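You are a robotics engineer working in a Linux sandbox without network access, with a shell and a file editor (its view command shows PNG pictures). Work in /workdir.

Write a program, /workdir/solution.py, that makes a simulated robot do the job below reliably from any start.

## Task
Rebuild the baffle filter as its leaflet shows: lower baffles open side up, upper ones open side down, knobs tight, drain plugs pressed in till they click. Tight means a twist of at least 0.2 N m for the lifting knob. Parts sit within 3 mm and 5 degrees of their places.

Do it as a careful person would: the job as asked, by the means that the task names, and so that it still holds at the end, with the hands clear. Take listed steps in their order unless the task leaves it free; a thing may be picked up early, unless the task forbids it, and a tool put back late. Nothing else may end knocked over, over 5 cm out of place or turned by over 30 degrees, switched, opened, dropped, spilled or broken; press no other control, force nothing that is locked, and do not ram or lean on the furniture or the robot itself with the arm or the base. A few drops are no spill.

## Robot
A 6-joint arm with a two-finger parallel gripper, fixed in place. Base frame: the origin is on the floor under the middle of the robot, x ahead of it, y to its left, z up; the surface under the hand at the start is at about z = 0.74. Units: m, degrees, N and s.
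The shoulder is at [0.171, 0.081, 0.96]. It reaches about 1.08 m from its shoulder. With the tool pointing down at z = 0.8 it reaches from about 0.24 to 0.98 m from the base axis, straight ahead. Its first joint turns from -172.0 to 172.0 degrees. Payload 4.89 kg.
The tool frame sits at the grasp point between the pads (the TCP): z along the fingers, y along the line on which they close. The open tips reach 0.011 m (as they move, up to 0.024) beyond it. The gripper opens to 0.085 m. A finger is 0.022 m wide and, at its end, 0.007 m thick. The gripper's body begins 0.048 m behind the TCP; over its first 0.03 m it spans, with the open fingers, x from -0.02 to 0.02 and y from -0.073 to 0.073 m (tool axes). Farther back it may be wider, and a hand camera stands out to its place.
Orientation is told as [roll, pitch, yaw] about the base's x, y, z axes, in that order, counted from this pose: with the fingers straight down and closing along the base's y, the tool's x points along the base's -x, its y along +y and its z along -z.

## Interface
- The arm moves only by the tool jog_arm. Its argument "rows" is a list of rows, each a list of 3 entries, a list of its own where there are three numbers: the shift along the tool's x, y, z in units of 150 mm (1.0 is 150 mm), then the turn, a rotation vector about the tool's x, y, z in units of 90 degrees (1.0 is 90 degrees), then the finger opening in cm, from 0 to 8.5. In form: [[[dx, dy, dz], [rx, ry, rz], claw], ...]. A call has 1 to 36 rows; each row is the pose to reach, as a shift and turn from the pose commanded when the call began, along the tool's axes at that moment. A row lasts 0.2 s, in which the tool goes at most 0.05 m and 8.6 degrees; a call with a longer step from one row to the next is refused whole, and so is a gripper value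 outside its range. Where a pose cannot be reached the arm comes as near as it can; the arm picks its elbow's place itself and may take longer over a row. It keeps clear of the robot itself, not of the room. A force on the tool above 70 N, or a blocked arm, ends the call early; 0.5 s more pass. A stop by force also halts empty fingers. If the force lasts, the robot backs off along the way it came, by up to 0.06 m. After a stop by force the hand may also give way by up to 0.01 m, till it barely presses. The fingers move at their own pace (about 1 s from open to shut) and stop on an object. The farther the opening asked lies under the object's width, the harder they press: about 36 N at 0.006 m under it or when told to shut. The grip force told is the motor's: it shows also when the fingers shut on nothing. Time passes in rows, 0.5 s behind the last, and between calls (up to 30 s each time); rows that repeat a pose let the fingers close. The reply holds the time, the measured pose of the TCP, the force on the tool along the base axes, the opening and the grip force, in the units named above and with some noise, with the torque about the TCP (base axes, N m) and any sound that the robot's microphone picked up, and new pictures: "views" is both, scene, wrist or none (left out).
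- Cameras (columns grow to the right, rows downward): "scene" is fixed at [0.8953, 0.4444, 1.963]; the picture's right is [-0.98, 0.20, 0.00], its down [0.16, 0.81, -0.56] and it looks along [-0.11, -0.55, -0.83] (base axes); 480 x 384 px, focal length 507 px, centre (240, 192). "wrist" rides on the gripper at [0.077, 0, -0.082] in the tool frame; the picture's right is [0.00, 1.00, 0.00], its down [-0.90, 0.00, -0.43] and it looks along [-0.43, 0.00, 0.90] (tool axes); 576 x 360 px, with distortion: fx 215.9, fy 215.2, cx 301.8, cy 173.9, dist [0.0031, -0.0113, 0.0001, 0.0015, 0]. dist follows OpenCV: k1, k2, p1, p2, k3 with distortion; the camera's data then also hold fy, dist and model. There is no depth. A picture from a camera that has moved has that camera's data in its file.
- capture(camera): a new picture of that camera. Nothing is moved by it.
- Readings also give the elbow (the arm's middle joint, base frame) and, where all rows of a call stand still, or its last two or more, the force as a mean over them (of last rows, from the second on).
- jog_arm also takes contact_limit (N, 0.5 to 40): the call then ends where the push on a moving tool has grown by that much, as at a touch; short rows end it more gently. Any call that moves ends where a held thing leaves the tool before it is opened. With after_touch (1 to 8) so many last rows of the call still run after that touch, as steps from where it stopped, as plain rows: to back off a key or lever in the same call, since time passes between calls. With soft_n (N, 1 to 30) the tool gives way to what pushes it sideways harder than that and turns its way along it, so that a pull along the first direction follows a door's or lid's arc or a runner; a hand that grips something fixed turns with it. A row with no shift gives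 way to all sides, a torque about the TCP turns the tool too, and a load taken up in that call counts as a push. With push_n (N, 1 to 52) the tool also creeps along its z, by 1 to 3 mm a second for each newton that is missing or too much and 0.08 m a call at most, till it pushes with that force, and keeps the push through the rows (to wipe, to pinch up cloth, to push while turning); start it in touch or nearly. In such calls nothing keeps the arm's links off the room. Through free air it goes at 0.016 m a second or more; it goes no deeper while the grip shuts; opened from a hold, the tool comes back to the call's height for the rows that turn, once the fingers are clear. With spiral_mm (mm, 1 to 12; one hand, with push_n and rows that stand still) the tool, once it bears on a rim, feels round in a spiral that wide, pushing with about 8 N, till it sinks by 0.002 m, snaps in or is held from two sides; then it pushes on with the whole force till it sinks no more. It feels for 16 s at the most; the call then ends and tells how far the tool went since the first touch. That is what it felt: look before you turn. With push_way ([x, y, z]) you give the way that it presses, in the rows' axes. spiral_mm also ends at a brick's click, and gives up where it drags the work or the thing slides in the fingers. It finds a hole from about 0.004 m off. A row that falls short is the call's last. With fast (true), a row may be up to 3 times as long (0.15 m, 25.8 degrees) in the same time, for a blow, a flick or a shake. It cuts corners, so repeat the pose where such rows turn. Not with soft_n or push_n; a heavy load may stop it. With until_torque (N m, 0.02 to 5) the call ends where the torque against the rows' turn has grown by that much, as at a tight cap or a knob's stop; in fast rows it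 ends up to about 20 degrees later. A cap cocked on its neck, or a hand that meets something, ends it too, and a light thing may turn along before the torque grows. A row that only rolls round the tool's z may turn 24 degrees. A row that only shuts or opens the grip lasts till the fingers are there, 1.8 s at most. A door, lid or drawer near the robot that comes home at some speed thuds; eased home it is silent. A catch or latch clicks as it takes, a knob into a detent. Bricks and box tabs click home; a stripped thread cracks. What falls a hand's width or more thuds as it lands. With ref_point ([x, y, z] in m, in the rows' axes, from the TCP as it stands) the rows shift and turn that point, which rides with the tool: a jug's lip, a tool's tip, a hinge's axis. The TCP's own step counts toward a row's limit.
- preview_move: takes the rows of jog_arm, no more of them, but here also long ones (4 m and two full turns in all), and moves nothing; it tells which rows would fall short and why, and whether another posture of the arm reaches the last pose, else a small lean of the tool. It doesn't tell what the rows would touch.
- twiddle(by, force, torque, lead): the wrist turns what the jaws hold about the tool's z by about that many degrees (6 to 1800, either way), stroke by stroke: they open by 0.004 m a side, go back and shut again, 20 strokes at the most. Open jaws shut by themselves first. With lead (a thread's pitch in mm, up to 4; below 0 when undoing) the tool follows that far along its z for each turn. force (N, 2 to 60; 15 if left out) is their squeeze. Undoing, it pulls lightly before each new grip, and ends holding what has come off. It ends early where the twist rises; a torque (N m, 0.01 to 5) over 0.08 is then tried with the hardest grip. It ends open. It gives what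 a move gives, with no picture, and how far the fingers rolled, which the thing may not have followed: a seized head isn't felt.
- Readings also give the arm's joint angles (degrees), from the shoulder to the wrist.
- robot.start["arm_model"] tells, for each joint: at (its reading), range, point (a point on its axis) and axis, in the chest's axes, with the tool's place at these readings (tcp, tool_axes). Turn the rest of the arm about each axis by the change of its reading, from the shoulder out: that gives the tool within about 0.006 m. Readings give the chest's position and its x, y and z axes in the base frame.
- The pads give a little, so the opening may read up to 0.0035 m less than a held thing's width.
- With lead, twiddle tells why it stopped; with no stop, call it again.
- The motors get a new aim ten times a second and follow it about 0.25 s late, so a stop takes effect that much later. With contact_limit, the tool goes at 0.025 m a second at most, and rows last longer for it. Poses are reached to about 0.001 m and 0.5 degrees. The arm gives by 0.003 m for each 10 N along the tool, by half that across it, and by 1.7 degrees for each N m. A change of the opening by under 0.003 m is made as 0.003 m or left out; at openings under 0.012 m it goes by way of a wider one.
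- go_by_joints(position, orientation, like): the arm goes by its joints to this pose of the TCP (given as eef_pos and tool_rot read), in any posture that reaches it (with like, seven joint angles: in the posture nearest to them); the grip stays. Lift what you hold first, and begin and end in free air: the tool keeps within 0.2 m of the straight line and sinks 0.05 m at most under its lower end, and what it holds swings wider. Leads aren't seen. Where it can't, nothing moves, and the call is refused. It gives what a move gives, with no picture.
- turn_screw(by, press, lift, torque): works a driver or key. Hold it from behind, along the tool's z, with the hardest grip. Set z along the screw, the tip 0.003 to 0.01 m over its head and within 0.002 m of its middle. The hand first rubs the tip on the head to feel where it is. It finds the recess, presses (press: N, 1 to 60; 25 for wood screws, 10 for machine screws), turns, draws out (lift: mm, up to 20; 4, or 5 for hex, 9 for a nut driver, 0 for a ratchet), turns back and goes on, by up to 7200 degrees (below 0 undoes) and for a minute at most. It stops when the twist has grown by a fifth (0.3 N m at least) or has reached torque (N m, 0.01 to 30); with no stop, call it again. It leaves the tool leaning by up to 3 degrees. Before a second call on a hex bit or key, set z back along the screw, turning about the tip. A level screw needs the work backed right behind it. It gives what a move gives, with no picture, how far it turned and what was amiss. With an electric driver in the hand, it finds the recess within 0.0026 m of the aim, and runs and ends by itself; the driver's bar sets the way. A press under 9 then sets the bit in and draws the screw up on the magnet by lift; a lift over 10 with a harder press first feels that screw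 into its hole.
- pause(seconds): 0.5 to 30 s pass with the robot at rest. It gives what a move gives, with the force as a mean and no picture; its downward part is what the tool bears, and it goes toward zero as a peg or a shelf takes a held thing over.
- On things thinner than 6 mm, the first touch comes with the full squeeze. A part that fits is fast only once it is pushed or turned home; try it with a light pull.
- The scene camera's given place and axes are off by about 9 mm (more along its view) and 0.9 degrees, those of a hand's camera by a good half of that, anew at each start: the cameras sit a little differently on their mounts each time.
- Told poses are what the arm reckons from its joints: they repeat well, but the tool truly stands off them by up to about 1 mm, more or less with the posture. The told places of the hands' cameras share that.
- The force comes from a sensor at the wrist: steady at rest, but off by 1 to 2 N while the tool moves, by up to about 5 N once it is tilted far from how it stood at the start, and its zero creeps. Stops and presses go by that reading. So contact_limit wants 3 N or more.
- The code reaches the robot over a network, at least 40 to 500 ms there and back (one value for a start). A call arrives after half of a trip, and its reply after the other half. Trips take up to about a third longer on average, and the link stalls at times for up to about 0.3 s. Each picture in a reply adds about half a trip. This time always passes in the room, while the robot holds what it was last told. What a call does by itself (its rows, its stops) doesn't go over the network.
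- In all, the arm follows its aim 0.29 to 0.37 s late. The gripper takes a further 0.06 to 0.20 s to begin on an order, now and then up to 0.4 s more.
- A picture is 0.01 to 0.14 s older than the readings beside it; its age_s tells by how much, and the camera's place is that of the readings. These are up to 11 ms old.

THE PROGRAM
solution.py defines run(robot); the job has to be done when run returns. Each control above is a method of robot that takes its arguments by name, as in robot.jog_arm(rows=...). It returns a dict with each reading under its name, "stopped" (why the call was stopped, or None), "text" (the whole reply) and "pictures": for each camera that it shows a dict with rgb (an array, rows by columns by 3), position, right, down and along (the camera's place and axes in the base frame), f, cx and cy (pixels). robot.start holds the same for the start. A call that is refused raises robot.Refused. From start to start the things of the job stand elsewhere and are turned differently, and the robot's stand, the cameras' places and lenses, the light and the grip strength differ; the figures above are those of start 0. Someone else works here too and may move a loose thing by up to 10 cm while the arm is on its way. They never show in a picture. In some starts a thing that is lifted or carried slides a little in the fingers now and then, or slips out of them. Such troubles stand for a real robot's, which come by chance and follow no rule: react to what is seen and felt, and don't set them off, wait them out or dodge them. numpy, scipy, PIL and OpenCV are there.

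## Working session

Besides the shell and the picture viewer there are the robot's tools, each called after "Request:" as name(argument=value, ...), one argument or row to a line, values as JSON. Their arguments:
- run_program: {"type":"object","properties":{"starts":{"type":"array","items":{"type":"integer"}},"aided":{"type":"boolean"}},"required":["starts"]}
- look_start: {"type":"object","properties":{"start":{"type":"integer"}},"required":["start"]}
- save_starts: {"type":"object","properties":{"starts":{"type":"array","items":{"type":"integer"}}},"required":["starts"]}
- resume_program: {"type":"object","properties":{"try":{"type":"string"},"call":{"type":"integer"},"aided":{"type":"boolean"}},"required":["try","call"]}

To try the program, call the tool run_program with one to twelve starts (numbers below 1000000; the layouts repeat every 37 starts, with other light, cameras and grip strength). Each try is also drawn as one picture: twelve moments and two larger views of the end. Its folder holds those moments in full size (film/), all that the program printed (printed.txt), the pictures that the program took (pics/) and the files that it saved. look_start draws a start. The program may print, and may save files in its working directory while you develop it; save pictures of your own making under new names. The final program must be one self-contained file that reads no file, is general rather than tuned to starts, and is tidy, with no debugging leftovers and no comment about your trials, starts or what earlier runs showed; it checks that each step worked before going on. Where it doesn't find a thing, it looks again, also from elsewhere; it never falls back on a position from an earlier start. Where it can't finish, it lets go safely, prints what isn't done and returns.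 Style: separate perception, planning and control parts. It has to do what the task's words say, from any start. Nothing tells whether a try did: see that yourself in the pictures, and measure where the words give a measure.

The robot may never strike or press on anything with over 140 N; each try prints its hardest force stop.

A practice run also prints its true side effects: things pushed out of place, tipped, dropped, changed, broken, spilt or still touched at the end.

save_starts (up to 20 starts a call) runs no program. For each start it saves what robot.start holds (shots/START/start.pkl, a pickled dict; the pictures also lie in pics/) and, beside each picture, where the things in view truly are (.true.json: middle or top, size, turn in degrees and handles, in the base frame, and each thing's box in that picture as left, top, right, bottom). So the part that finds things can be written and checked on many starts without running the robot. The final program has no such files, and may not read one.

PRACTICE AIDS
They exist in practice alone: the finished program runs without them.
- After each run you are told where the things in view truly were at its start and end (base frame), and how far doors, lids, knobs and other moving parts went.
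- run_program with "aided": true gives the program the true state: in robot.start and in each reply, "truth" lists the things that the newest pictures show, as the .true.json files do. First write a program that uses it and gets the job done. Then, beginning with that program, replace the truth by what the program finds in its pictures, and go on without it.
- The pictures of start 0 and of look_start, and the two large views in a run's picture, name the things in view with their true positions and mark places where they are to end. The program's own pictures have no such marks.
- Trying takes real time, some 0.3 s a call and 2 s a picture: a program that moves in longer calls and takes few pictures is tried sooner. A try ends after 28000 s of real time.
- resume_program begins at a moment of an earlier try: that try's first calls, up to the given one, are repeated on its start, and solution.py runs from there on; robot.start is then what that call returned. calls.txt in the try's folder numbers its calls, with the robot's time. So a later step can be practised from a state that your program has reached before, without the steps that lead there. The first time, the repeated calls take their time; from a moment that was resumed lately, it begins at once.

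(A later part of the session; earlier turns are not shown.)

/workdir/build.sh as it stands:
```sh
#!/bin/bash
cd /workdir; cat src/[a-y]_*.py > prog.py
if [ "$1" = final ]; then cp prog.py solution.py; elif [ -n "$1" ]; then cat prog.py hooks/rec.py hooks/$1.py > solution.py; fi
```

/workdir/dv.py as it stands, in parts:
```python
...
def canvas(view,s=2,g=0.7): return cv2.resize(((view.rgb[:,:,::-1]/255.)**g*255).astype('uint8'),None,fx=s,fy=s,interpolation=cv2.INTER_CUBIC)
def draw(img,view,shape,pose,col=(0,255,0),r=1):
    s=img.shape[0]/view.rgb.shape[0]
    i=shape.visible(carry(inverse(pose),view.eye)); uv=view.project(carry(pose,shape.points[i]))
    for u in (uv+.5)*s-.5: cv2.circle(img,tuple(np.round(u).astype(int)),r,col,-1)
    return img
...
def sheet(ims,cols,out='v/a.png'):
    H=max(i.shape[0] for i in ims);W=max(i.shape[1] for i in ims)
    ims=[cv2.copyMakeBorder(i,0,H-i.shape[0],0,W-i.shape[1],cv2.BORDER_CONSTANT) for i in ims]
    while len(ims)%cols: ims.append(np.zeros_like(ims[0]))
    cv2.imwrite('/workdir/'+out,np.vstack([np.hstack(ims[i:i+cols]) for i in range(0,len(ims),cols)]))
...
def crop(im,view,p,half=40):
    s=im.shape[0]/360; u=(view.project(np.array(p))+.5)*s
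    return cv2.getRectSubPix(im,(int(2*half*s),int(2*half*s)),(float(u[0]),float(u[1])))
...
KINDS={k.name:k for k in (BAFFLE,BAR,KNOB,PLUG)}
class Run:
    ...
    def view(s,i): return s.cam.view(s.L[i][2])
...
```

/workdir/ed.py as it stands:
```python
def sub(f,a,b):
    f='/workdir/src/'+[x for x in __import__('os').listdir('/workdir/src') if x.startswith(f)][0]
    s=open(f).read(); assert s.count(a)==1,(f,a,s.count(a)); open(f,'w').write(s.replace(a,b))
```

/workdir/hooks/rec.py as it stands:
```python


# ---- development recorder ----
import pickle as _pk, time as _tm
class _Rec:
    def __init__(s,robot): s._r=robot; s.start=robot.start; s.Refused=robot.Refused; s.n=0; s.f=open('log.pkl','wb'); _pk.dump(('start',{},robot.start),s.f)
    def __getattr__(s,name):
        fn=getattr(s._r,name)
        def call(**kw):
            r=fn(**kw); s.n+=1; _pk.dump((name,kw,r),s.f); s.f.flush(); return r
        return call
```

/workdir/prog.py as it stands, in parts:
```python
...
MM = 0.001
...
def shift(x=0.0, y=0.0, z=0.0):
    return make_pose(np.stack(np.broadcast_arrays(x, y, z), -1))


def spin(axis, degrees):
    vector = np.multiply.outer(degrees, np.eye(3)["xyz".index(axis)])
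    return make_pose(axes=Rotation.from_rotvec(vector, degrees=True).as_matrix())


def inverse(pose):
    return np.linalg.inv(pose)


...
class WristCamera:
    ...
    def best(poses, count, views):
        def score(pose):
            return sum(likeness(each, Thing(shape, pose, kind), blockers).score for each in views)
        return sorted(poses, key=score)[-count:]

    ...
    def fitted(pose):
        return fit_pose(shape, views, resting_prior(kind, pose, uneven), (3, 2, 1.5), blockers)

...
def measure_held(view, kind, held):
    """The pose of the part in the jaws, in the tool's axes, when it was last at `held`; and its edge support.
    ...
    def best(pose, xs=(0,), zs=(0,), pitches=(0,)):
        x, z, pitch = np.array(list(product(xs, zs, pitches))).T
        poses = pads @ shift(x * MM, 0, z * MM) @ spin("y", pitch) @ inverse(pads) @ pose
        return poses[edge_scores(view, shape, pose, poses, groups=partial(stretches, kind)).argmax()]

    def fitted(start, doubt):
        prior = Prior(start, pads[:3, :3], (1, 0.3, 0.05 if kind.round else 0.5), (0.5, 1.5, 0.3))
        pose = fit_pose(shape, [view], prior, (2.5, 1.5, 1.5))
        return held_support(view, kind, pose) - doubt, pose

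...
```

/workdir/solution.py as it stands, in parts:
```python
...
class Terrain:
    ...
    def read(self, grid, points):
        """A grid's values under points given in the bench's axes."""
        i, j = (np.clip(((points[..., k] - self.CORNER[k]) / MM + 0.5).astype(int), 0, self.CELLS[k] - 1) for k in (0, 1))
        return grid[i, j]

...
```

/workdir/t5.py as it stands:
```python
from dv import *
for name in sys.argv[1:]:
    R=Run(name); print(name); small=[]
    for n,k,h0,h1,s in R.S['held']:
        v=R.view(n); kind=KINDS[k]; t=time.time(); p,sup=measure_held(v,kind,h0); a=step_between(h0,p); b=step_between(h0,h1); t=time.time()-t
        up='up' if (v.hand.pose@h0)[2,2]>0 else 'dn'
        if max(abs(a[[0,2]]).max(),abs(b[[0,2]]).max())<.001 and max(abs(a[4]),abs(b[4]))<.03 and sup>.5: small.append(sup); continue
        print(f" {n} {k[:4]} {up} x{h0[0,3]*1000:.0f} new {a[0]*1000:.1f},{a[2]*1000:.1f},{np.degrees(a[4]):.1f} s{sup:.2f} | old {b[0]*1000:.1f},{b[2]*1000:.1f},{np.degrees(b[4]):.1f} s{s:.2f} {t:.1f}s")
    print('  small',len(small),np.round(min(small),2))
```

View /workdir/v/a.png

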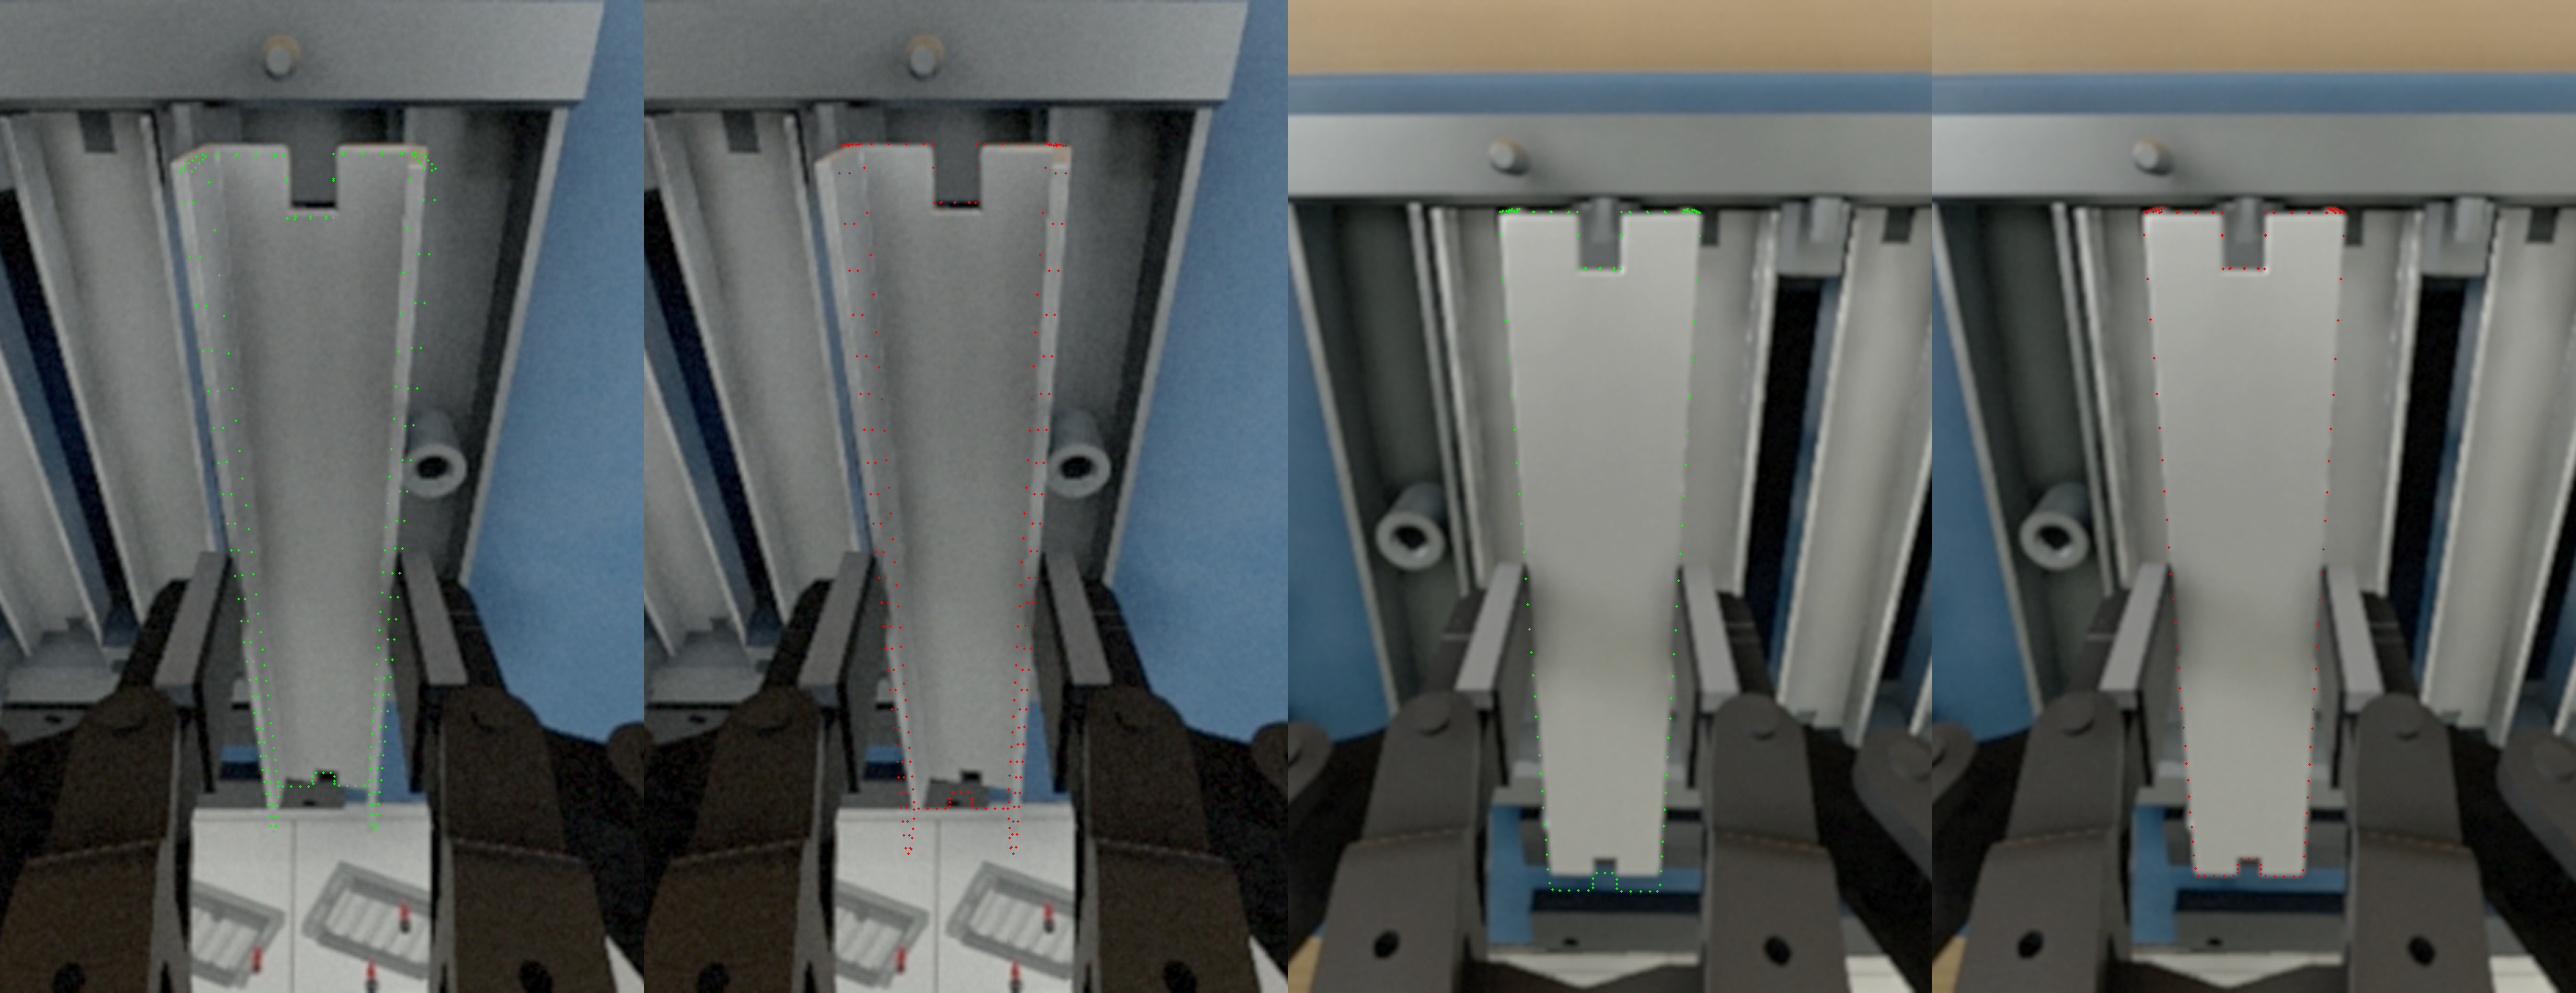

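```bash
cd /workdir; export OMP_NUM_THREADS=1 OPENBLAS_NUM_THREADS=1; cat > t.py <<'E'
from ed import sub
sub('d_','''    fits = [fitted(tool @ held, 0)]
    if kind.round:
        fits += [fitted(best(tool @ held, np.arange(-9, 9.1, 0.5), pitches=[pitch]), 0.04 + abs(pitch) / 250)
                 for pitch in range(-25, 26, 5)]
    else:
        fits += [fitted(best(fits[0][1], range(-10, 11), range(-2, 10), np.arange(-1.5, 2) + pitch), 0.03 + abs(pitch) / 300)
                 for pitch in range(-12, 13, 4)]
    if not kind.round and max(score for score, _ in fits) < 0.5:
        for middle in range(-90, 91, 20):
            far = pads @ shift(middle * MM) @ inverse(pads) @ fits[0][1]
            fits.append(fitted(best(far, range(-10, 11), pitches=range(-6, 7)), 0.1))
    pose = max(fits, key=lambda fit: fit[0])[1]
''','''    if kind.round:
        fits = [fitted(tool @ held, 0)]
        fits += [fitted(best(tool @ held, np.arange(-9, 9.1, 0.5), pitches=[pitch]), 0.04 + abs(pitch) / 250)
                 for pitch in range(-25, 26, 5)]
    else:
        fits = [fitted(tool @ held @ spin("x", roll), abs(roll) / 400) for roll in range(-10, 11, 5)]
        start = max(fits, key=first)[1]
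        fits += [fitted(best(start, range(-10, 11), range(-2, 10), np.arange(-1.5, 2) + pitch), 0.03 + abs(pitch) / 300)
                 for pitch in range(-12, 13, 4)]
        for middle in range(-90, 91, 20) if max(fits, key=first)[0] < 0.5 else ():
            far = pads @ shift(middle * MM) @ inverse(pads) @ fits[2][1]
            fits.append(fitted(best(far, range(-10, 11), pitches=range(-6, 7)), 0.1))
    pose = max(fits, key=first)[1]
''')
sub('a_','''def make_pose(''','''def first(pair):
    return pair[0]


def make_pose(''')
E
python3 t.py; grep -n "key=lambda fit: fit\[0\]\|key=lambda each: each\[0\]\|\bfirst\b" src/* | cut -c1-170; ./build.sh;  python3 t5.py 014_start76 014_start82 015_start113 016_start96 016_start39 016_start71
```

```text
src/a_geometry.py:35:def first(pair):
src/c_bench.py:35:    `like` is its earlier pose. At the first sighting there is none, and the pose takes up the camera's error.
src/c_bench.py:49:    support, pose = max(fits, key=lambda fit: fit[0])
src/c_bench.py:71:        first = sightings[0]
src/c_bench.py:72:        twins = [twin_nearest(pose, first) for pose in sightings]
src/c_bench.py:73:        frame = shift(first[0, 3], first[1, 3], TABLE_HEIGHT + MAT_THICKNESS) @ spin("z", heading(first))
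src/d_parts.py:107:    """The part, resting as it best fits the views, that the first of them shows at a spot or in an earlier pose."""
src/d_parts.py:148:    """Level poses at which the picture has a patch of the part's colour and size, the best first."""
src/d_parts.py:232:        start = max(fits, key=first)[1]
src/d_parts.py:235:        for middle in range(-90, 91, 20) if max(fits, key=first)[0] < 0.5 else ():
src/d_parts.py:238:    pose = max(fits, key=first)[1]
src/d_parts.py:285:        support, pose = max(fits, key=lambda fit: fit[0])
src/g_space.py:44:        first, last = self.posture(np.stack([start, goal])).roll
src/g_space.py:45:        roll, zero = np.radians(first + fractions * (last - first)), self.posture(tools).zero_roll
src/h_moves.py:109:    """Chooses how a part gets to its seat: straight there, or first to a free spot where it lies better."""
src/h_moves.py:120:        """The wanted grasps that the hand can come to and shut in, the cheapest first."""
src/h_moves.py:228:            onward = sorted((each for each in onward if each[0] is not None), key=lambda each: each[0].cost)
src/t_job.py:113:        """Look about, nearest places first, till a part for the seat turns up that was not known."""
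src/t_job.py:183:        """The next move for a seat, with a stray part first; if no known part allows one, look for more."""
014_start76
 30 baff up x-10 new 1.2,9.9,3.0 s0.43 | old 0.9,1.8,3.3 s0.37 0.2s
 83 baff up x-11 new 0.3,1.8,1.9 s0.59 | old 0.3,3.0,1.1 s0.62 0.2s
 90 baff up x-10 new 1.5,-1.9,3.2 s0.64 | old -0.4,-0.6,3.3 s0.54 0.2s
 93 baff up x-11 new 0.3,1.7,0.6 s0.59 | old 0.2,-0.9,0.7 s0.57 0.2s
 96 baff up x-10 new 3.0,0.8,0.1 s0.60 | old 0.0,-0.9,-0.4 s0.57 0.2s
 99 baff up x-10 new 0.2,-0.2,-0.5 s0.55 | old 3.1,0.8,0.6 s0.54 0.2s
 102 baff up x-7 new -3.1,1.3,-0.4 s0.58 | old -3.2,0.4,0.1 s0.54 0.2s
 110 baff up x-10 new -0.1,0.4,-1.2 s0.58 | old -0.0,3.8,-2.4 s0.59 0.2s
  small 31 0.57
014_start82
 18 baff up x-10 new 0.2,-1.3,-0.1 s0.59 | old 0.2,-0.1,-0.9 s0.56 0.2s
 42 baff up x-10 new 0.4,-1.4,0.4 s0.57 | old 0.4,0.0,-0.5 s0.53 0.2s
 129 knob up x-9 new 0.2,0.2,-1.2 s0.48 | old 0.2,0.3,-1.2 s0.47 0.1s
 140 knob up x-5 new 2.6,2.4,1.8 s0.43 | old -2.0,7.0,1.7 s0.50 0.1s
 203 drai up x-6 new -0.0,-0.0,5.0 s0.61 | old -6.9,9.4,15.5 s0.51 0.1s
  small 17 0.5
015_start113
 63 baff up x-22 new 0.2,-0.3,-2.4 s0.58 | old 0.9,0.0,-0.4 s0.57 0.1s
 171 knob up x-5 new -0.2,-0.1,0.2 s0.25 | old -0.2,-0.1,0.2 s0.24 0.1s
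  small 13 0.58
016_start96
 59 baff up x-8 new 1.0,1.1,-1.2 s0.54 | old -0.2,-0.1,-0.4 s0.43 0.2s
  small 21 0.5
016_start39
 48 baff up x-8 new 0.3,5.6,0.9 s0.58 | old 0.1,-0.4,-0.0 s0.50 0.2s
 54 baff up x-7 new -0.8,0.6,-5.9 s0.57 | old -0.8,0.7,-6.0 s0.55 0.2s
 80 baff up x31 new 1.4,-0.5,-0.3 s0.64 | old 1.0,-0.2,0.1 s0.61 0.2s
 95 baff dn x-9 new 0.3,2.7,1.9 s0.80 | old 0.2,0.5,0.7 s0.79 0.1s
 111 baff dn x-10 new 0.1,2.5,1.9 s0.81 | old 0.1,0.5,1.1 s0.79 0.1s
 207 knob up x-6 new -0.0,0.0,-2.1 s0.45 | old -0.0,0.0,-2.1 s0.44 0.1s
 214 knob up x0 new 0.2,0.1,0.0 s0.47 | old 0.2,0.1,0.0 s0.47 0.1s
  small 16 0.52
016_start71
 53 baff up x42 new -0.1,0.1,-0.2 s0.47 | old 39.0,3.6,-1.6 s0.50 0.2s
  small 5 0.65
```

```bash
cd /workdir; export OMP_NUM_THREADS=1 OPENBLAS_NUM_THREADS=1; cat > t.py <<'E'
from ed import sub
sub('a_','''def first(pair):
    return pair[0]


''','')
sub('c_','''def twin_nearest(''','''def best_of(fits):
    """The best of some (score, pose) pairs."""
    return max(fits, key=lambda fit: fit[0])


def twin_nearest(''')
sub('c_','support, pose = max(fits, key=lambda fit: fit[0])','support, pose = best_of(fits)')
sub('d_','support, pose = max(fits, key=lambda fit: fit[0])','support, pose = best_of(fits)')
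sub('d_','start = max(fits, key=first)[1]','start = best_of(fits)[1]')
sub('d_','if max(fits, key=first)[0] < 0.5','if best_of(fits)[0] < 0.5')
sub('d_','pose = max(fits, key=first)[1]','pose = best_of(fits)[1]')
E
python3 t.py; ./build.sh; cat > t.py <<'E'
from dv import *
ims=[]
for name,call in (('015_start113',171),('014_start82',140),('014_start82',203),('016_start39',207)):
    R=Run(name)
    for n,k,h0,h1,s in R.S['held']:
        if n!=call: continue
        v=R.view(n); kind=KINDS[k]; p,sup=measure_held(v,kind,h0)
        ims.append(crop(canvas(v,5),v,(v.hand.pose@p)[:3,3],50))
        ims.append(crop(draw(canvas(v,5),v,kind.shape,v.hand.pose@p,(0,255,0)),v,(v.hand.pose@p)[:3,3],50))
sheet(ims,4)
E
python3 t.py; grep -v "frame True" runs/015_start113/trace.txt | cut -c1-170 | tail -32
```

```text
117/325 pick w 29.7 d 0,0,-0.8 r 0,0,0
118/328 measure_held d 0.1,0.1,-0.1 r -0.1,-0.5,-0.1 s0.71
119/330 feel False left -0.3,0.1,-2.3 F -1.4,1.0,3.8
119/330 lower True 0.3,-0.1,-0.2
121/335 shows_seated True d -0.2,-0.5,-0.4 r -0.3,0,0.1 e0.79 c0.41
122/338 approach knob 1 knob[628, -694, 768]/1 lean 0>1 w27+16 cost 0.1
123/342 feel False left -0.2,0.3,-0.1 F 0,0.4,0.2
124/344 pick w 28.1 d 0,0,0.1 r 0,0,0
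125/347 measure_held d 0.1,0,0.1 r 0,-1.0,0 s0.79
126/349 feel True left 0.1,0.3,-3.3 F 0.2,0.4,1.1
127/355 press 9 : it sank and bears again, or is held from two sides; the comma z 831.5
127/355 lower True -0.2,-0.3,0.7
129/359 shows_seated True d -0.2,0,0.9 r -1.0,0.7,0 e0.78 c0.94
132/366 feel False left -0.1,0.3,-0.4 F 0.1,0.1,0.7
145/424 wind 31/165 stopped in row 12: the torque grew by th
159/440 tighten True 0.01* -0.00* 0.13 0.14 0.13 0.15 0.23 0.25 0.20 0.26 0.24 0.39
161/443 shows_seated True d 0.1,0.2,1.0 r -0.7,-0.2,0 e0.64 c0.92
168/467 approach knob 2 knob[501, -797, 763]/89 STAGE lean 48>41 w27+10 cost 7.2
169/471 feel False left -0.1,-0.4,0.2 F 2.9,1.0,-0.5
170/472 pick w 27.1 d 0.1,0,-0.1 r 0,0,0
171/476 measure_held d -0.2,-0.1,-0.1 r 0,0.2,0 s0.24
172/479 feel True left -0.2,-0.3,-1.5 F 0.9,1.8,0.3
174/482 approach RAISED Setback there is no free way
175/486 approach RAISED Setback there is no free way
176/487 approach RAISED Setback there is no free way
177/488 approach RAISED Setback there is no free way
178/489 approach RAISED Setback there is no free way
179/491 approach RAISED Setback there is no free way
180/492 approach RAISED Setback there is no free way
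181/493 approach RAISED Setback there is no free way
182/495 approach RAISED Setback there is no free way
183/496 end
```

View /workdir/v/a.png

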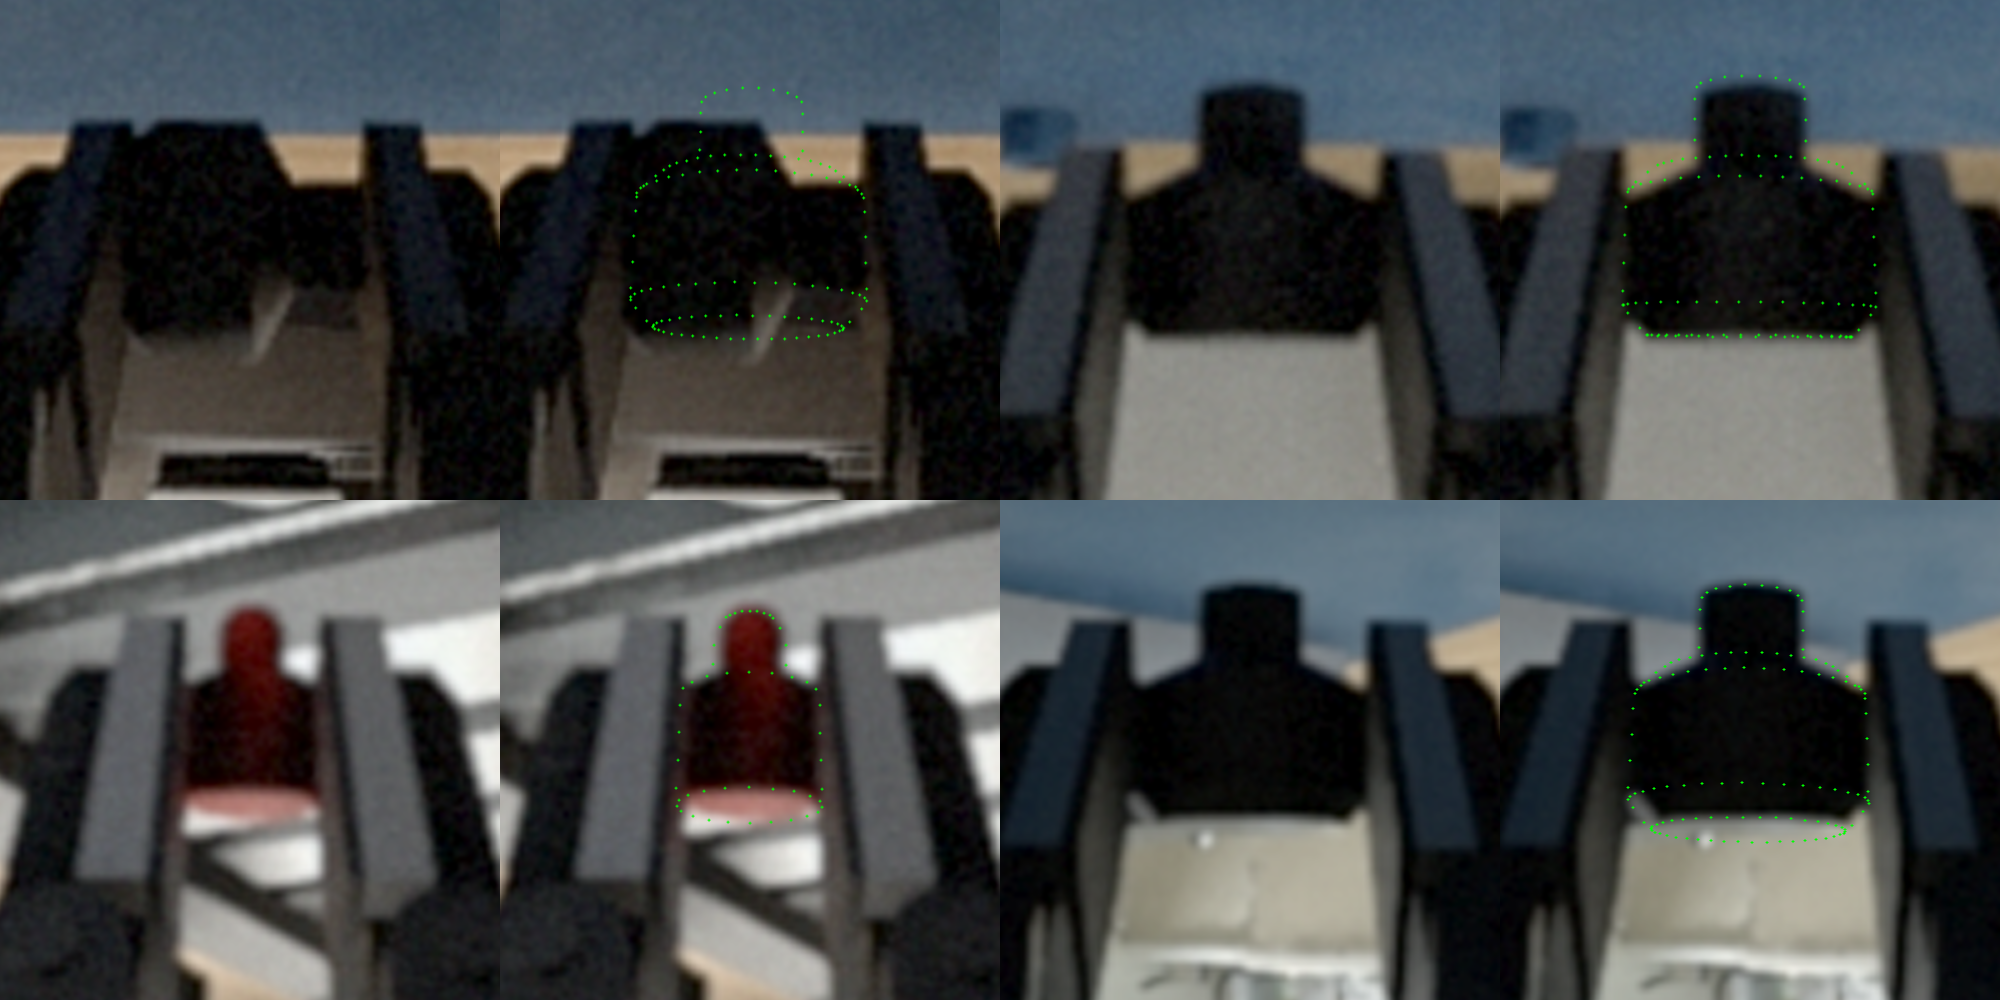

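```bash
cd /workdir; ./build.sh dbg; python3 -c "import ast;ast.parse(open('solution.py').read())"
```

```text
(no output)
```

Request:
run_program(
  starts=[85,75,100],
)

```text
start 85: the program ran to its end; ended at 700 s after 252 calls; force stops 0; side effects: none; picture: runs/017_start85/film.png
truly, at the start (base frame, m): baffle middle [0.513, 0.526, 0.757], turned -175.0 degrees; baffle middle [0.595, 0.445, 0.757], turned 0.0 degrees; baffle middle [0.655, 0.445, 0.757], turned 0.0 degrees; baffle middle [0.715, 0.445, 0.757], turned 0.0 degrees; baffle middle [0.775, 0.445, 0.757], turned 0.0 degrees; baffle middle [0.878, 0.484, 0.755], turned 152.0 degrees; baffle middle [0.535, -0.155, 0.757], turned -180.0 degrees; baffle middle [0.595, -0.155, 0.757], turned -180.0 degrees; baffle middle [0.655, -0.155, 0.757], turned -180.0 degrees; baffle middle [0.715, -0.155, 0.757], turned -180.0 degrees; baffle middle [0.775, -0.155, 0.757], turned -180.0 degrees; keeper bar middle [0.769, 0.145, 0.755], turned -90.0 degrees; keeper bar middle [0.831, 0.145, 0.755], turned 90.0 degrees; lifting knob middle [0.838, -0.029, 0.763], turned -96.0 degrees; lifting knob middle [0.917, -0.145, 0.753], turned -98.0 degrees; drain plug middle [0.797, -0.291, 0.758], turned 176.0 degrees
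truly, at the end (base frame, m): baffle middle [0.619, 0.031, 0.763], turned 90.0 degrees; baffle middle [0.619, 0.077, 0.763], turned 90.0 degrees; baffle middle [0.62, 0.123, 0.763], turned -90.0 degrees; baffle middle [0.62, 0.169, 0.763], turned -90.0 degrees; baffle middle [0.62, 0.215, 0.763], turned -90.0 degrees; baffle middle [0.62, 0.261, 0.763], turned 90.0 degrees; baffle middle [0.619, 0.053, 0.771], turned -90.0 degrees; baffle middle [0.619, 0.099, 0.771], turned -90.0 degrees; baffle middle [0.619, 0.145, 0.771], turned -90.0 degrees; baffle middle [0.62, 0.192, 0.771], turned -90.0 degrees; baffle middle [0.619, 0.238, 0.771], turned -90.0 degrees; keeper bar middle [0.533, 0.146, 0.783], turned -90.0 degrees; keeper bar middle [0.706, 0.146, 0.783], turned 90.0 degrees; lifting knob middle [0.525, 0.146, 0.802], turned -113.0 degrees; lifting knob middle [0.713, 0.145, 0.802], turned -21.0 degrees; drain plug middle [0.619, 0.293, 0.774], turned -91.0 degrees
upper baffle 2: stopped in row 7: the held thing left the tool; the commanded pose is now the measured one
upper baffle 4: stopped in row 6: the held thing left the tool; the commanded pose is now the measured one
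The filter is rebuilt.

start 75: the program ran to its end; ended at 641 s after 242 calls; force stops 0; side effects: none; picture: runs/017_start75/film.png
truly, at the start (base frame, m): baffle middle [0.663, -0.132, 0.757], turned -31.0 degrees; baffle middle [0.735, -0.177, 0.757], turned -45.0 degrees; baffle middle [0.778, -0.219, 0.757], turned -45.0 degrees; baffle middle [0.82, -0.262, 0.757], turned -45.0 degrees; baffle middle [0.863, -0.304, 0.757], turned -45.0 degrees; baffle middle [0.943, -0.357, 0.756], turned -18.0 degrees; baffle middle [0.269, -0.559, 0.757], turned 135.0 degrees; baffle middle [0.311, -0.601, 0.757], turned 135.0 degrees; baffle middle [0.354, -0.643, 0.757], turned 135.0 degrees; baffle middle [0.396, -0.686, 0.757], turned 135.0 degrees; baffle middle [0.438, -0.728, 0.757], turned 135.0 degrees; keeper bar middle [0.646, -0.512, 0.755], turned -135.0 degrees; keeper bar middle [0.691, -0.533, 0.755], turned 45.0 degrees; lifting knob middle [0.55, -0.642, 0.763], turned -159.0 degrees; lifting knob middle [0.395, -0.854, 0.763], turned 72.0 degrees; drain plug middle [0.245, -0.746, 0.748], turned -148.0 degrees
truly, at the end (base frame, m): baffle middle [0.459, -0.487, 0.763], turned -135.0 degrees; baffle middle [0.491, -0.454, 0.763], turned -135.0 degrees; baffle middle [0.523, -0.422, 0.763], turned 46.0 degrees; baffle middle [0.556, -0.389, 0.763], turned -135.0 degrees; baffle middle [0.588, -0.356, 0.763], turned -135.0 degrees; baffle middle [0.619, -0.323, 0.763], turned 45.0 degrees; baffle middle [0.475, -0.471, 0.771], turned -135.0 degrees; baffle middle [0.507, -0.438, 0.771], turned -134.0 degrees; baffle middle [0.539, -0.404, 0.771], turned -134.0 degrees; baffle middle [0.571, -0.372, 0.771],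 turned -135.0 degrees; baffle middle [0.604, -0.339, 0.771], turned -134.0 degrees; keeper bar middle [0.601, -0.465, 0.783], turned 45.0 degrees; keeper bar middle [0.478, -0.345, 0.783], turned -135.0 degrees; lifting knob middle [0.472, -0.339, 0.802], turned -170.0 degrees; lifting knob middle [0.606, -0.471, 0.802], turned 83.0 degrees; drain plug middle [0.436, -0.51, 0.774], turned 168.0 degrees
lower baffle 4: the jaws missed the baffle
lower baffle 4: the baffle is not as it was seen
The filter is rebuilt.

start 100: the program ran to its end; ended at 724 s after 258 calls; force stops 0; side effects: none; picture: runs/017_start100/film.png
truly, at the start (base frame, m): baffle middle [0.535, 0.395, 0.757], turned 0.0 degrees; baffle middle [0.595, 0.395, 0.757], turned 0.0 degrees; baffle middle [0.655, 0.395, 0.757], turned 0.0 degrees; baffle middle [0.715, 0.395, 0.757], turned 0.0 degrees; baffle middle [0.782, 0.335, 0.757], turned 3.0 degrees; baffle middle [0.88, 0.522, 0.753], turned 17.0 degrees; baffle middle [0.535, -0.205, 0.757], turned -180.0 degrees; baffle middle [0.595, -0.205, 0.757], turned -180.0 degrees; baffle middle [0.655, -0.205, 0.757], turned -180.0 degrees; baffle middle [0.715, -0.205, 0.757], turned -180.0 degrees; baffle middle [0.775, -0.205, 0.757], turned -180.0 degrees; keeper bar middle [0.763, 0.051, 0.755], turned 95.0 degrees; keeper bar middle [0.831, 0.095, 0.755], turned 90.0 degrees; lifting knob middle [0.833, -0.13, 0.763], turned -90.0 degrees; lifting knob middle [0.877, -0.219, 0.753], turned 31.0 degrees; drain plug middle [0.881, -0.167, 0.748], turned 111.0 degrees
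truly, at the end (base frame, m): baffle middle [0.619, -0.019, 0.763], turned -90.0 degrees; baffle middle [0.619, 0.026, 0.763], turned -90.0 degrees; baffle middle [0.62, 0.072, 0.763], turned 90.0 degrees; baffle middle [0.619, 0.118, 0.763], turned -90.0 degrees; baffle middle [0.619, 0.164, 0.763], turned -90.0 degrees; baffle middle [0.619, 0.21, 0.763], turned 90.0 degrees; baffle middle [0.619, 0.003, 0.771], turned -90.0 degrees; baffle middle [0.619, 0.049, 0.771], turned -90.0 degrees; baffle middle [0.619, 0.095, 0.771], turned -90.0 degrees; baffle middle [0.619, 0.141, 0.771], turned -90.0 degrees; baffle middle [0.619, 0.187, 0.771], turned -90.0 degrees; keeper bar middle [0.533, 0.096, 0.783], turned -90.0 degrees; keeper bar middle [0.705, 0.095, 0.783], turned 90.0 degrees; lifting knob middle [0.525, 0.095, 0.802], turned -97.0 degrees; lifting knob middle [0.713, 0.095, 0.802], turned 30.0 degrees; drain plug middle [0.619, 0.243, 0.774], turned 134.0 degrees
upper baffle 3: the jaws missed the baffle
upper baffle 3: the baffle is not as it was seen
upper baffle 5: the baffle is not as it was seen
upper baffle 5: the baffle is not as it was seen
The filter is rebuilt.
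```

```bash
cd /workdir; ls runs/017_start85 runs/017_start85/film; for s in 85 75 100; do echo == $s; grep -E "RAISED|False|STAGE|tighten|press|heard|stray|inspect|search" runs/017_start$s/trace.txt | grep -v "feel False" | cut -c1-150; done
```

```text
runs/017_start85:
calls.txt
film
film.png
log.pkl
pics
printed.txt
solution.py
trace.txt

runs/017_start85/film:
00_0s.png
01_31s.png
02_69s.png
03_96s.png
04_124s.png
05_158s.png
06_232s.png
07_291s.png
08_363s.png
09_449s.png
10_622s.png
11_700s.png
== 85
51/150 lower False -1.1,0.9,18.5
68/193 insert RAISED Interrupted stopped in row 7: the held thing left the tool; the commanded pose is now the measured one
68/193 place RAISED Interrupted stopped in row 7: the held thing left the tool; the commanded pose is now the measured one
71/197 shows_seated False d 0.2,0.3,4.1 r 0.5,-1.7,0.1 e0.56 c0.67
71/197 find_stray near [611.4, 5.7, 814.3] baffle[610, -33, 778]/175
71/197 inspect baffle[716, -155, 757]/180 baffle[656, -155, 757]/180 baffle[775, -155, 757]/180 baffle[610, -33, 778]/175
91/257 insert RAISED Interrupted stopped in row 6: the held thing left the tool; the commanded pose is now the measured one
91/257 place RAISED Interrupted stopped in row 6: the held thing left the tool; the commanded pose is now the measured one
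94/261 shows_seated False d -0.1,0.1,-0.6 r 0.4,-0.1,-0.2 e0.49 c1.00
94/261 inspect baffle[775, -155, 757]/180 baffle[704, -119, 757]/180
132/363 press 9 : it sank and bears again, or is held from two sides; the comma z 831.2
160/441 tighten True -0.01* -0.01* 0.20 0.22 0.33 0.25 0.33 0.43
163/449 approach knob 2 knob[918, -145, 749]/179 STAGE lean 60>31 w27+16 cost 7.7
170/471 approach knob 2 knob[705, -116, 763]/91 STAGE lean 48>43 w27+16 cost 5.1
183/513 press 9 : it sank and bears again, or is held from two sides; the comma z 831.3
216/596 tighten True -0.02* -0.02* 0.12 0.10 0.14 0.15 0.16 0.15 0.24 0.25 0.27 0.21 0.37
224/622 press 9 : it sank and bears again, or is held from two sides; the comma z 798.2
229/633 jog heard snap
230/635 press 48  z 809.5
231/636 press_home True
232/641 approach drain plug 2 drain [694, -306, 748]/90 STAGE lean 12>0 w21+16 cost 8.6
244/684 press 9 : it sank and bears again, or is held from two sides; the comma z 797.4
249/695 jog heard snap
250/697 press 48  z 809.3
251/698 press_home True
== 75
35/101 pick RAISED Setback the jaws missed the baffle
37/104 approach RAISED Setback the baffle is not as it was seen
39/110 shows_seated False d 0,0,-0.9 r -0.3,-2.4,0 e0.38 c0.03
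39/110 inspect baffle[863, -304, 757]/0 baffle[942, -358, 756]/10 baffle[354, -644, 757]/180 baffle[311, -601, 757]/180 baffle[396, -686, 757]/180 baf
127/325 press 9 : it sank and bears again, or is held from two sides; the comma z 831.0
157/399 tighten True 0.00* 0.00* 0.14 0.14 0.14 0.24 0.26 0.26 0.32 0.33
160/406 approach knob 2 knob[395, -854, 768]/0 STAGE lean 12>12 w27+16 cost 1.4
174/454 press 9 : it sank and bears again, or is held from two sides; the comma z 831.2
204/530 tighten True -0.00* -0.01* 0.17 0.17 0.15 0.15 0.15 0.28 0.25 0.43
212/566 jog heard snap
212/566 press 9 : it sank and bears again, or is held from two sides; the comma z 793.7
214/570 shows_seated False d -0.1,0.1,2.1 r -0.3,-0.4,0 e0.31 c0.65
219/581 press 48  z 808.8
220/582 press_home True
221/586 approach drain plug 2 drain [249, -749, 749]/89 STAGE lean 1>0 w21+16 cost 5.5
234/626 press 9 : it sank and bears again, or is held from two sides; the comma z 798.1
239/636 jog heard snap
240/638 press 48  z 808.7
241/639 press_home True
== 100
75/203 pick RAISED Setback the jaws missed the baffle
77/205 approach RAISED Setback the baffle is not as it was seen
95/252 approach RAISED Setback the baffle is not as it was seen
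97/256 shows_seated False d -0.1,-1.5,1.6 r 1.8,-2.1,1.2 e0.69 c0.68
97/256 find_stray near [767.5, 9.7, 756.9] none
97/256 inspect baffle[775, -205, 757]/180
98/265 shows_seated False d 0.8,0.1,2.1 r 0.2,-2.6,0.2 e0.71 c0.66
98/265 find_stray near [767.5, 9.7, 756.9] none
98/265 inspect baffle[775, -205, 757]/180
99/273 shows_seated False d -0.1,1.0,2.3 r 1.7,-2.6,0.5 e0.66 c0.81
99/273 find_stray near [619.0, 94.8, 750.0] none
99/273 inspect baffle[775, -205, 757]/180
100/281 shows_seated False d 0,0,0 r 0,0,0 e0.00 c0.00
100/281 inspect baffle[775, -205, 757]/180 baffle[762, 69, 757]/180
101/284 approach RAISED Setback the baffle is not as it was seen
103/288 shows_seated False d 0.5,0,1.2 r 1.2,3.6,0.6 e0.62 c0.65
103/288 find_stray near [762.4, 69.5, 756.9] baffle[882, 92, 787]/31
103/288 inspect baffle[775, -205, 757]/180 baffle[882, 92, 787]/31
134/377 press 9 : it sank and bears again, or is held from two sides; the comma z 831.2
167/459 tighten True -0.03* -0.02* 0.07 0.08 0.10 0.14 0.18 0.18 0.14 0.18 0.27 0.27 0.31
175/486 press 9 : it sank and bears again, or is held from two sides; the comma z 831.5
201/560 tighten True -0.03* -0.04* 0.27 0.24 0.25 0.37
204/567 approach drain plug 1 drain [877, -169, 748]/91 STAGE lean 15>1 w16+16 cost 5.7
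214/598 approach drain plug 1 drain [684, -164, 757]/93 STAGE lean 0>3 w16+16 cost 0.2
227/639 press 9 : it sank and bears again, or is held from two sides; the comma z 798.8
232/649 jog heard snap
233/651 press 48  z 809.3
234/652 press_home True
235/656 approach drain plug 2 drain [827, -342, 758]/90 STAGE lean 0>0 w16+16 cost 0.7
250/709 press 9 : it sank and bears again, or is held from two sides; the comma z 798.6
255/719 jog heard snap
256/721 press 48  z 809.1
257/722 press_home True
```

View /workdir/runs/017_start85/film.png

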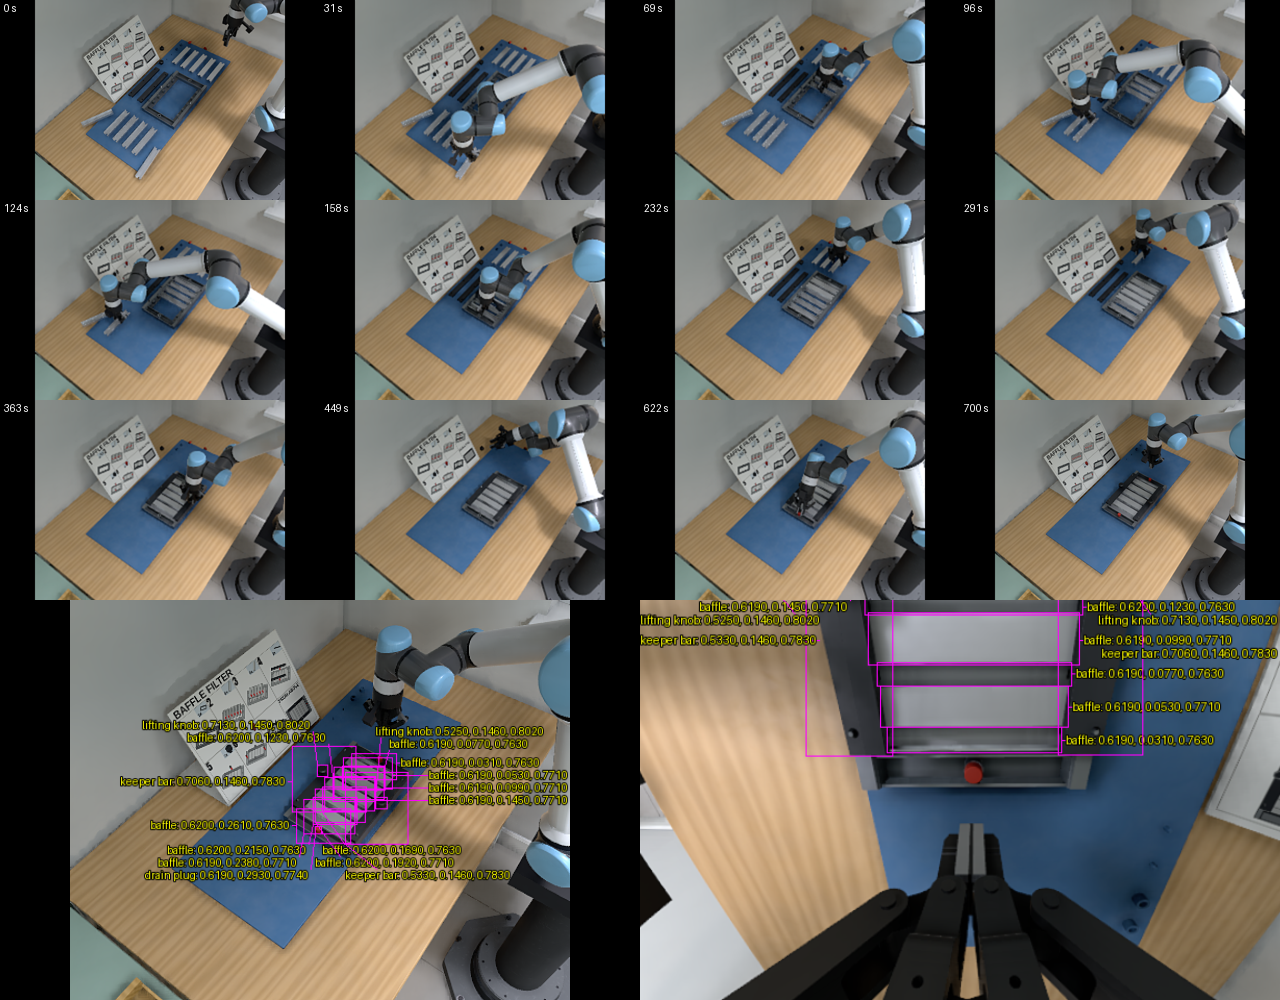

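```bash
cd /workdir; export OMP_NUM_THREADS=1 OPENBLAS_NUM_THREADS=1; head -3 runs/017_start100/trace.txt | cut -c1-600; grep -v "frame True" runs/017_start100/trace.txt | awk -F/ '$1>=72 && $1<=112' | cut -c1-170; cat replay.py | head -40; cat sh.py
```

```text
7/22 survey keeper[831, 95, 755]/0 baffle[767, 10, 757]/180 knob[833, -130, 768]/0 drain [876, -169, 748]/91 baffle[656, 395, 757]/0 baffle[715, 395, 757]/0 baffle[782, 335, 757]/0 baffle[596, 395, 757]/0 baffle[536, 395, 757]/0 baffle[881, 521, 752]/19 baffle[715, -205, 757]/180 baffle[654, -205, 757]/180 baffle[775, -205, 757]/180 baffle[595, -205, 757]/180 baffle[535, -205, 757]/180 knob[876, -219, 758]/2 drain [827, -342, 758]/90 frame [619.1, 94.8, 750.0] 89.90 in bench [-65.3, 0.2, 0.1]
8/31 approach lower baffle 1 baffle[535, 395, 757]/0 lean 0>0 w30+16 cost 1.5
9/36 feel False left -0.4,-0.1,0.1 F 0.7,0.8,0.6
72/198 feel False left -0.2,-0.3,0.2 F -0.2,0,0.6
75/203 pick RAISED Setback the jaws missed the baffle
77/205 approach RAISED Setback the baffle is not as it was seen
79/210 approach upper baffle 3 baffle[593, -178, 757]/180 lean 0>0 w30+16 cost 0.6
80/215 feel False left -0.6,0.2,0.1 F 0.4,1.1,0.6
81/217 pick w 30.0 d 0.2,0,-0.1 r 0,0,0
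82/220 measure_held d 0.1,0,-0.2 r 0,-0.1,0 s0.69
83/223 feel True left 0.1,-0.1,-2.4 F -0.2,0.8,2.5
84/224 lower True -0.1,-0.2,0.8
86/228 shows_seated True d -0.3,0.4,0.4 r -0.1,-0.2,-0.3 e0.95 c1.00
87/231 approach upper baffle 4 baffle[715, -205, 757]/180 lean 0>0 w30+16 cost 0.6
88/237 feel False left -0.2,-0.7,0 F 0.2,0.8,-0.5
89/239 pick w 30.0 d -0.7,0,0 r 0,0,0
90/242 measure_held d -0.2,0,-0.2 r 0,0,0 s0.70
91/245 feel True left 0,0.4,-2.6 F 0.5,0.4,0.7
92/246 lower True -0.1,-0.2,0.9
94/249 shows_seated True d -0.4,0,0.1 r 0,0,0.1 e0.94 c1.00
95/252 approach RAISED Setback the baffle is not as it was seen
97/256 shows_seated False d -0.1,-1.5,1.6 r 1.8,-2.1,1.2 e0.69 c0.68
97/256 find_stray near [767.5, 9.7, 756.9] none
97/256 inspect baffle[775, -205, 757]/180
98/265 shows_seated False d 0.8,0.1,2.1 r 0.2,-2.6,0.2 e0.71 c0.66
98/265 find_stray near [767.5, 9.7, 756.9] none
98/265 inspect baffle[775, -205, 757]/180
99/273 shows_seated False d -0.1,1.0,2.3 r 1.7,-2.6,0.5 e0.66 c0.81
99/273 find_stray near [619.0, 94.8, 750.0] none
99/273 inspect baffle[775, -205, 757]/180
100/281 shows_seated False d 0,0,0 r 0,0,0 e0.00 c0.00
100/281 inspect baffle[775, -205, 757]/180 baffle[762, 69, 757]/180
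101/284 approach RAISED Setback the baffle is not as it was seen
103/288 shows_seated False d 0.5,0,1.2 r 1.2,3.6,0.6 e0.62 c0.65
103/288 find_stray near [762.4, 69.5, 756.9] baffle[882, 92, 787]/31
103/288 inspect baffle[775, -205, 757]/180 baffle[882, 92, 787]/31
104/297 approach upper baffle 5 baffle[775, -205, 757]/180 lean 0>0 w30+16 cost 0.6
105/305 feel False left 0.1,0,-0.2 F 0.7,0.1,0.8
106/307 pick w 30.0 d 0,0,0.2 r 0,0,0
107/310 measure_held d 0,0,-0.2 r 0,-0.3,0 s0.70
108/313 feel True left -0.4,-0.3,-2.5 F 0.2,0.7,1.4
109/314 lower True 0.6,0.2,0.7
111/318 shows_seated True d -0.1,-0.2,0.1 r -0.2,-0.1,-0.1 e0.97 c1.00
112/320 approach keeper bar 1 keeper[763, 50, 755]/0 lean 0>0 w30+16 cost 2.1
"""Replays a run's own solution.py on its log and dumps the state at each picture to v/state_<run>.pkl"""
import sys,os,pickle,glob,types,tempfile,numpy as np
def log(d):
    f=open(d+'/log.pkl','rb'); o=[]
    while True:
        try: o.append(pickle.load(f))
        except EOFError: return o
class End(BaseException): pass
def main(name):
    d=glob.glob('/workdir/runs/'+name+'*')[0]; L=log(d); os.chdir(tempfile.mkdtemp())
    M=types.ModuleType('sol'); sys.modules['sol']=M; exec(compile(open(d+'/solution.py').read(),'sol','exec'),M.__dict__)
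    class R:
        Refused=type('Refused',(Exception,),{}); start=L[0][2]; n=0
        def __getattr__(s,a):
            def call(**k):
                R.n+=1
                if R.n>=len(L): raise End()
                if a=='jog_arm' and len(k['rows'])!=len(L[R.n][1]['rows']): print('diverged at',R.n); raise End()
                return L[R.n][2]
            return call
    out={'views':{},'held':[]}; S=[None]
    v0=M.Scout.view
    def view(s):
        if s.stock: out['views'][R.n]=dict(mount=s.camera.mount,bench=s.stock.bench,frame=s.stock.frame.pose,filled=[x.name for x in s.stock.filled],loose=[(p.kind.name,p.pose) for p in s.stock.loose])
        return v0(s)
    M.Scout.view=view; m0=M.measure_held
    def mh(v,k,h): r=m0(v,k,h); out['held'].append((R.n,k.name,h,r[0],r[1])); return r
    M.measure_held=mh
    try: M.run(R())
    except End: pass
    pickle.dump(out,open(f'/workdir/v/state_{os.path.basename(d)}.pkl','wb')); print(name,R.n,len(L),len(out['views']))
for a in sys.argv[1:]: main(a)
from dv import *
def show(L,ids):
  for i in ids:
    n,k,r=L[i]; print(i,r['time_s'],{a:(len(b),np.round(np.array(b[-1][0])*150,1).tolist(),round(b[-1][1][2]*90),round(b[-1][2],2)) if a=='rows' else b for a,b in k.items()},'->',r['eef_pos'],r['joint angles'][-1],'w',r['gripper_width'],r['grip_force'],'F',r['force'],'T',r['torque'],r.get('heard'),(r['stopped'] or '')[:150])
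if __name__=='__main__':
  A=log('014_start76'); show(A,range(27,33)); B=log('014_start82'); print(); show(B,[113,114,115,166,167,168,169,170,171,191,192,193,194,195,196,197])
  for i,(n,k,r) in enumerate(A):
    if 'left' in (r.get('stopped') or ''): show(A,[i-1,i])
  ims=[]
  for L,ids in ((A,(27,30)),(B,(200,203,206,207))):
    for i in ids: ims.append(cv2.resize(canvas(WristCamera(L[0][2]).view(L[i][2]),1,0.6),None,fx=1.1,fy=1.1))
  sheet(ims,2)
```

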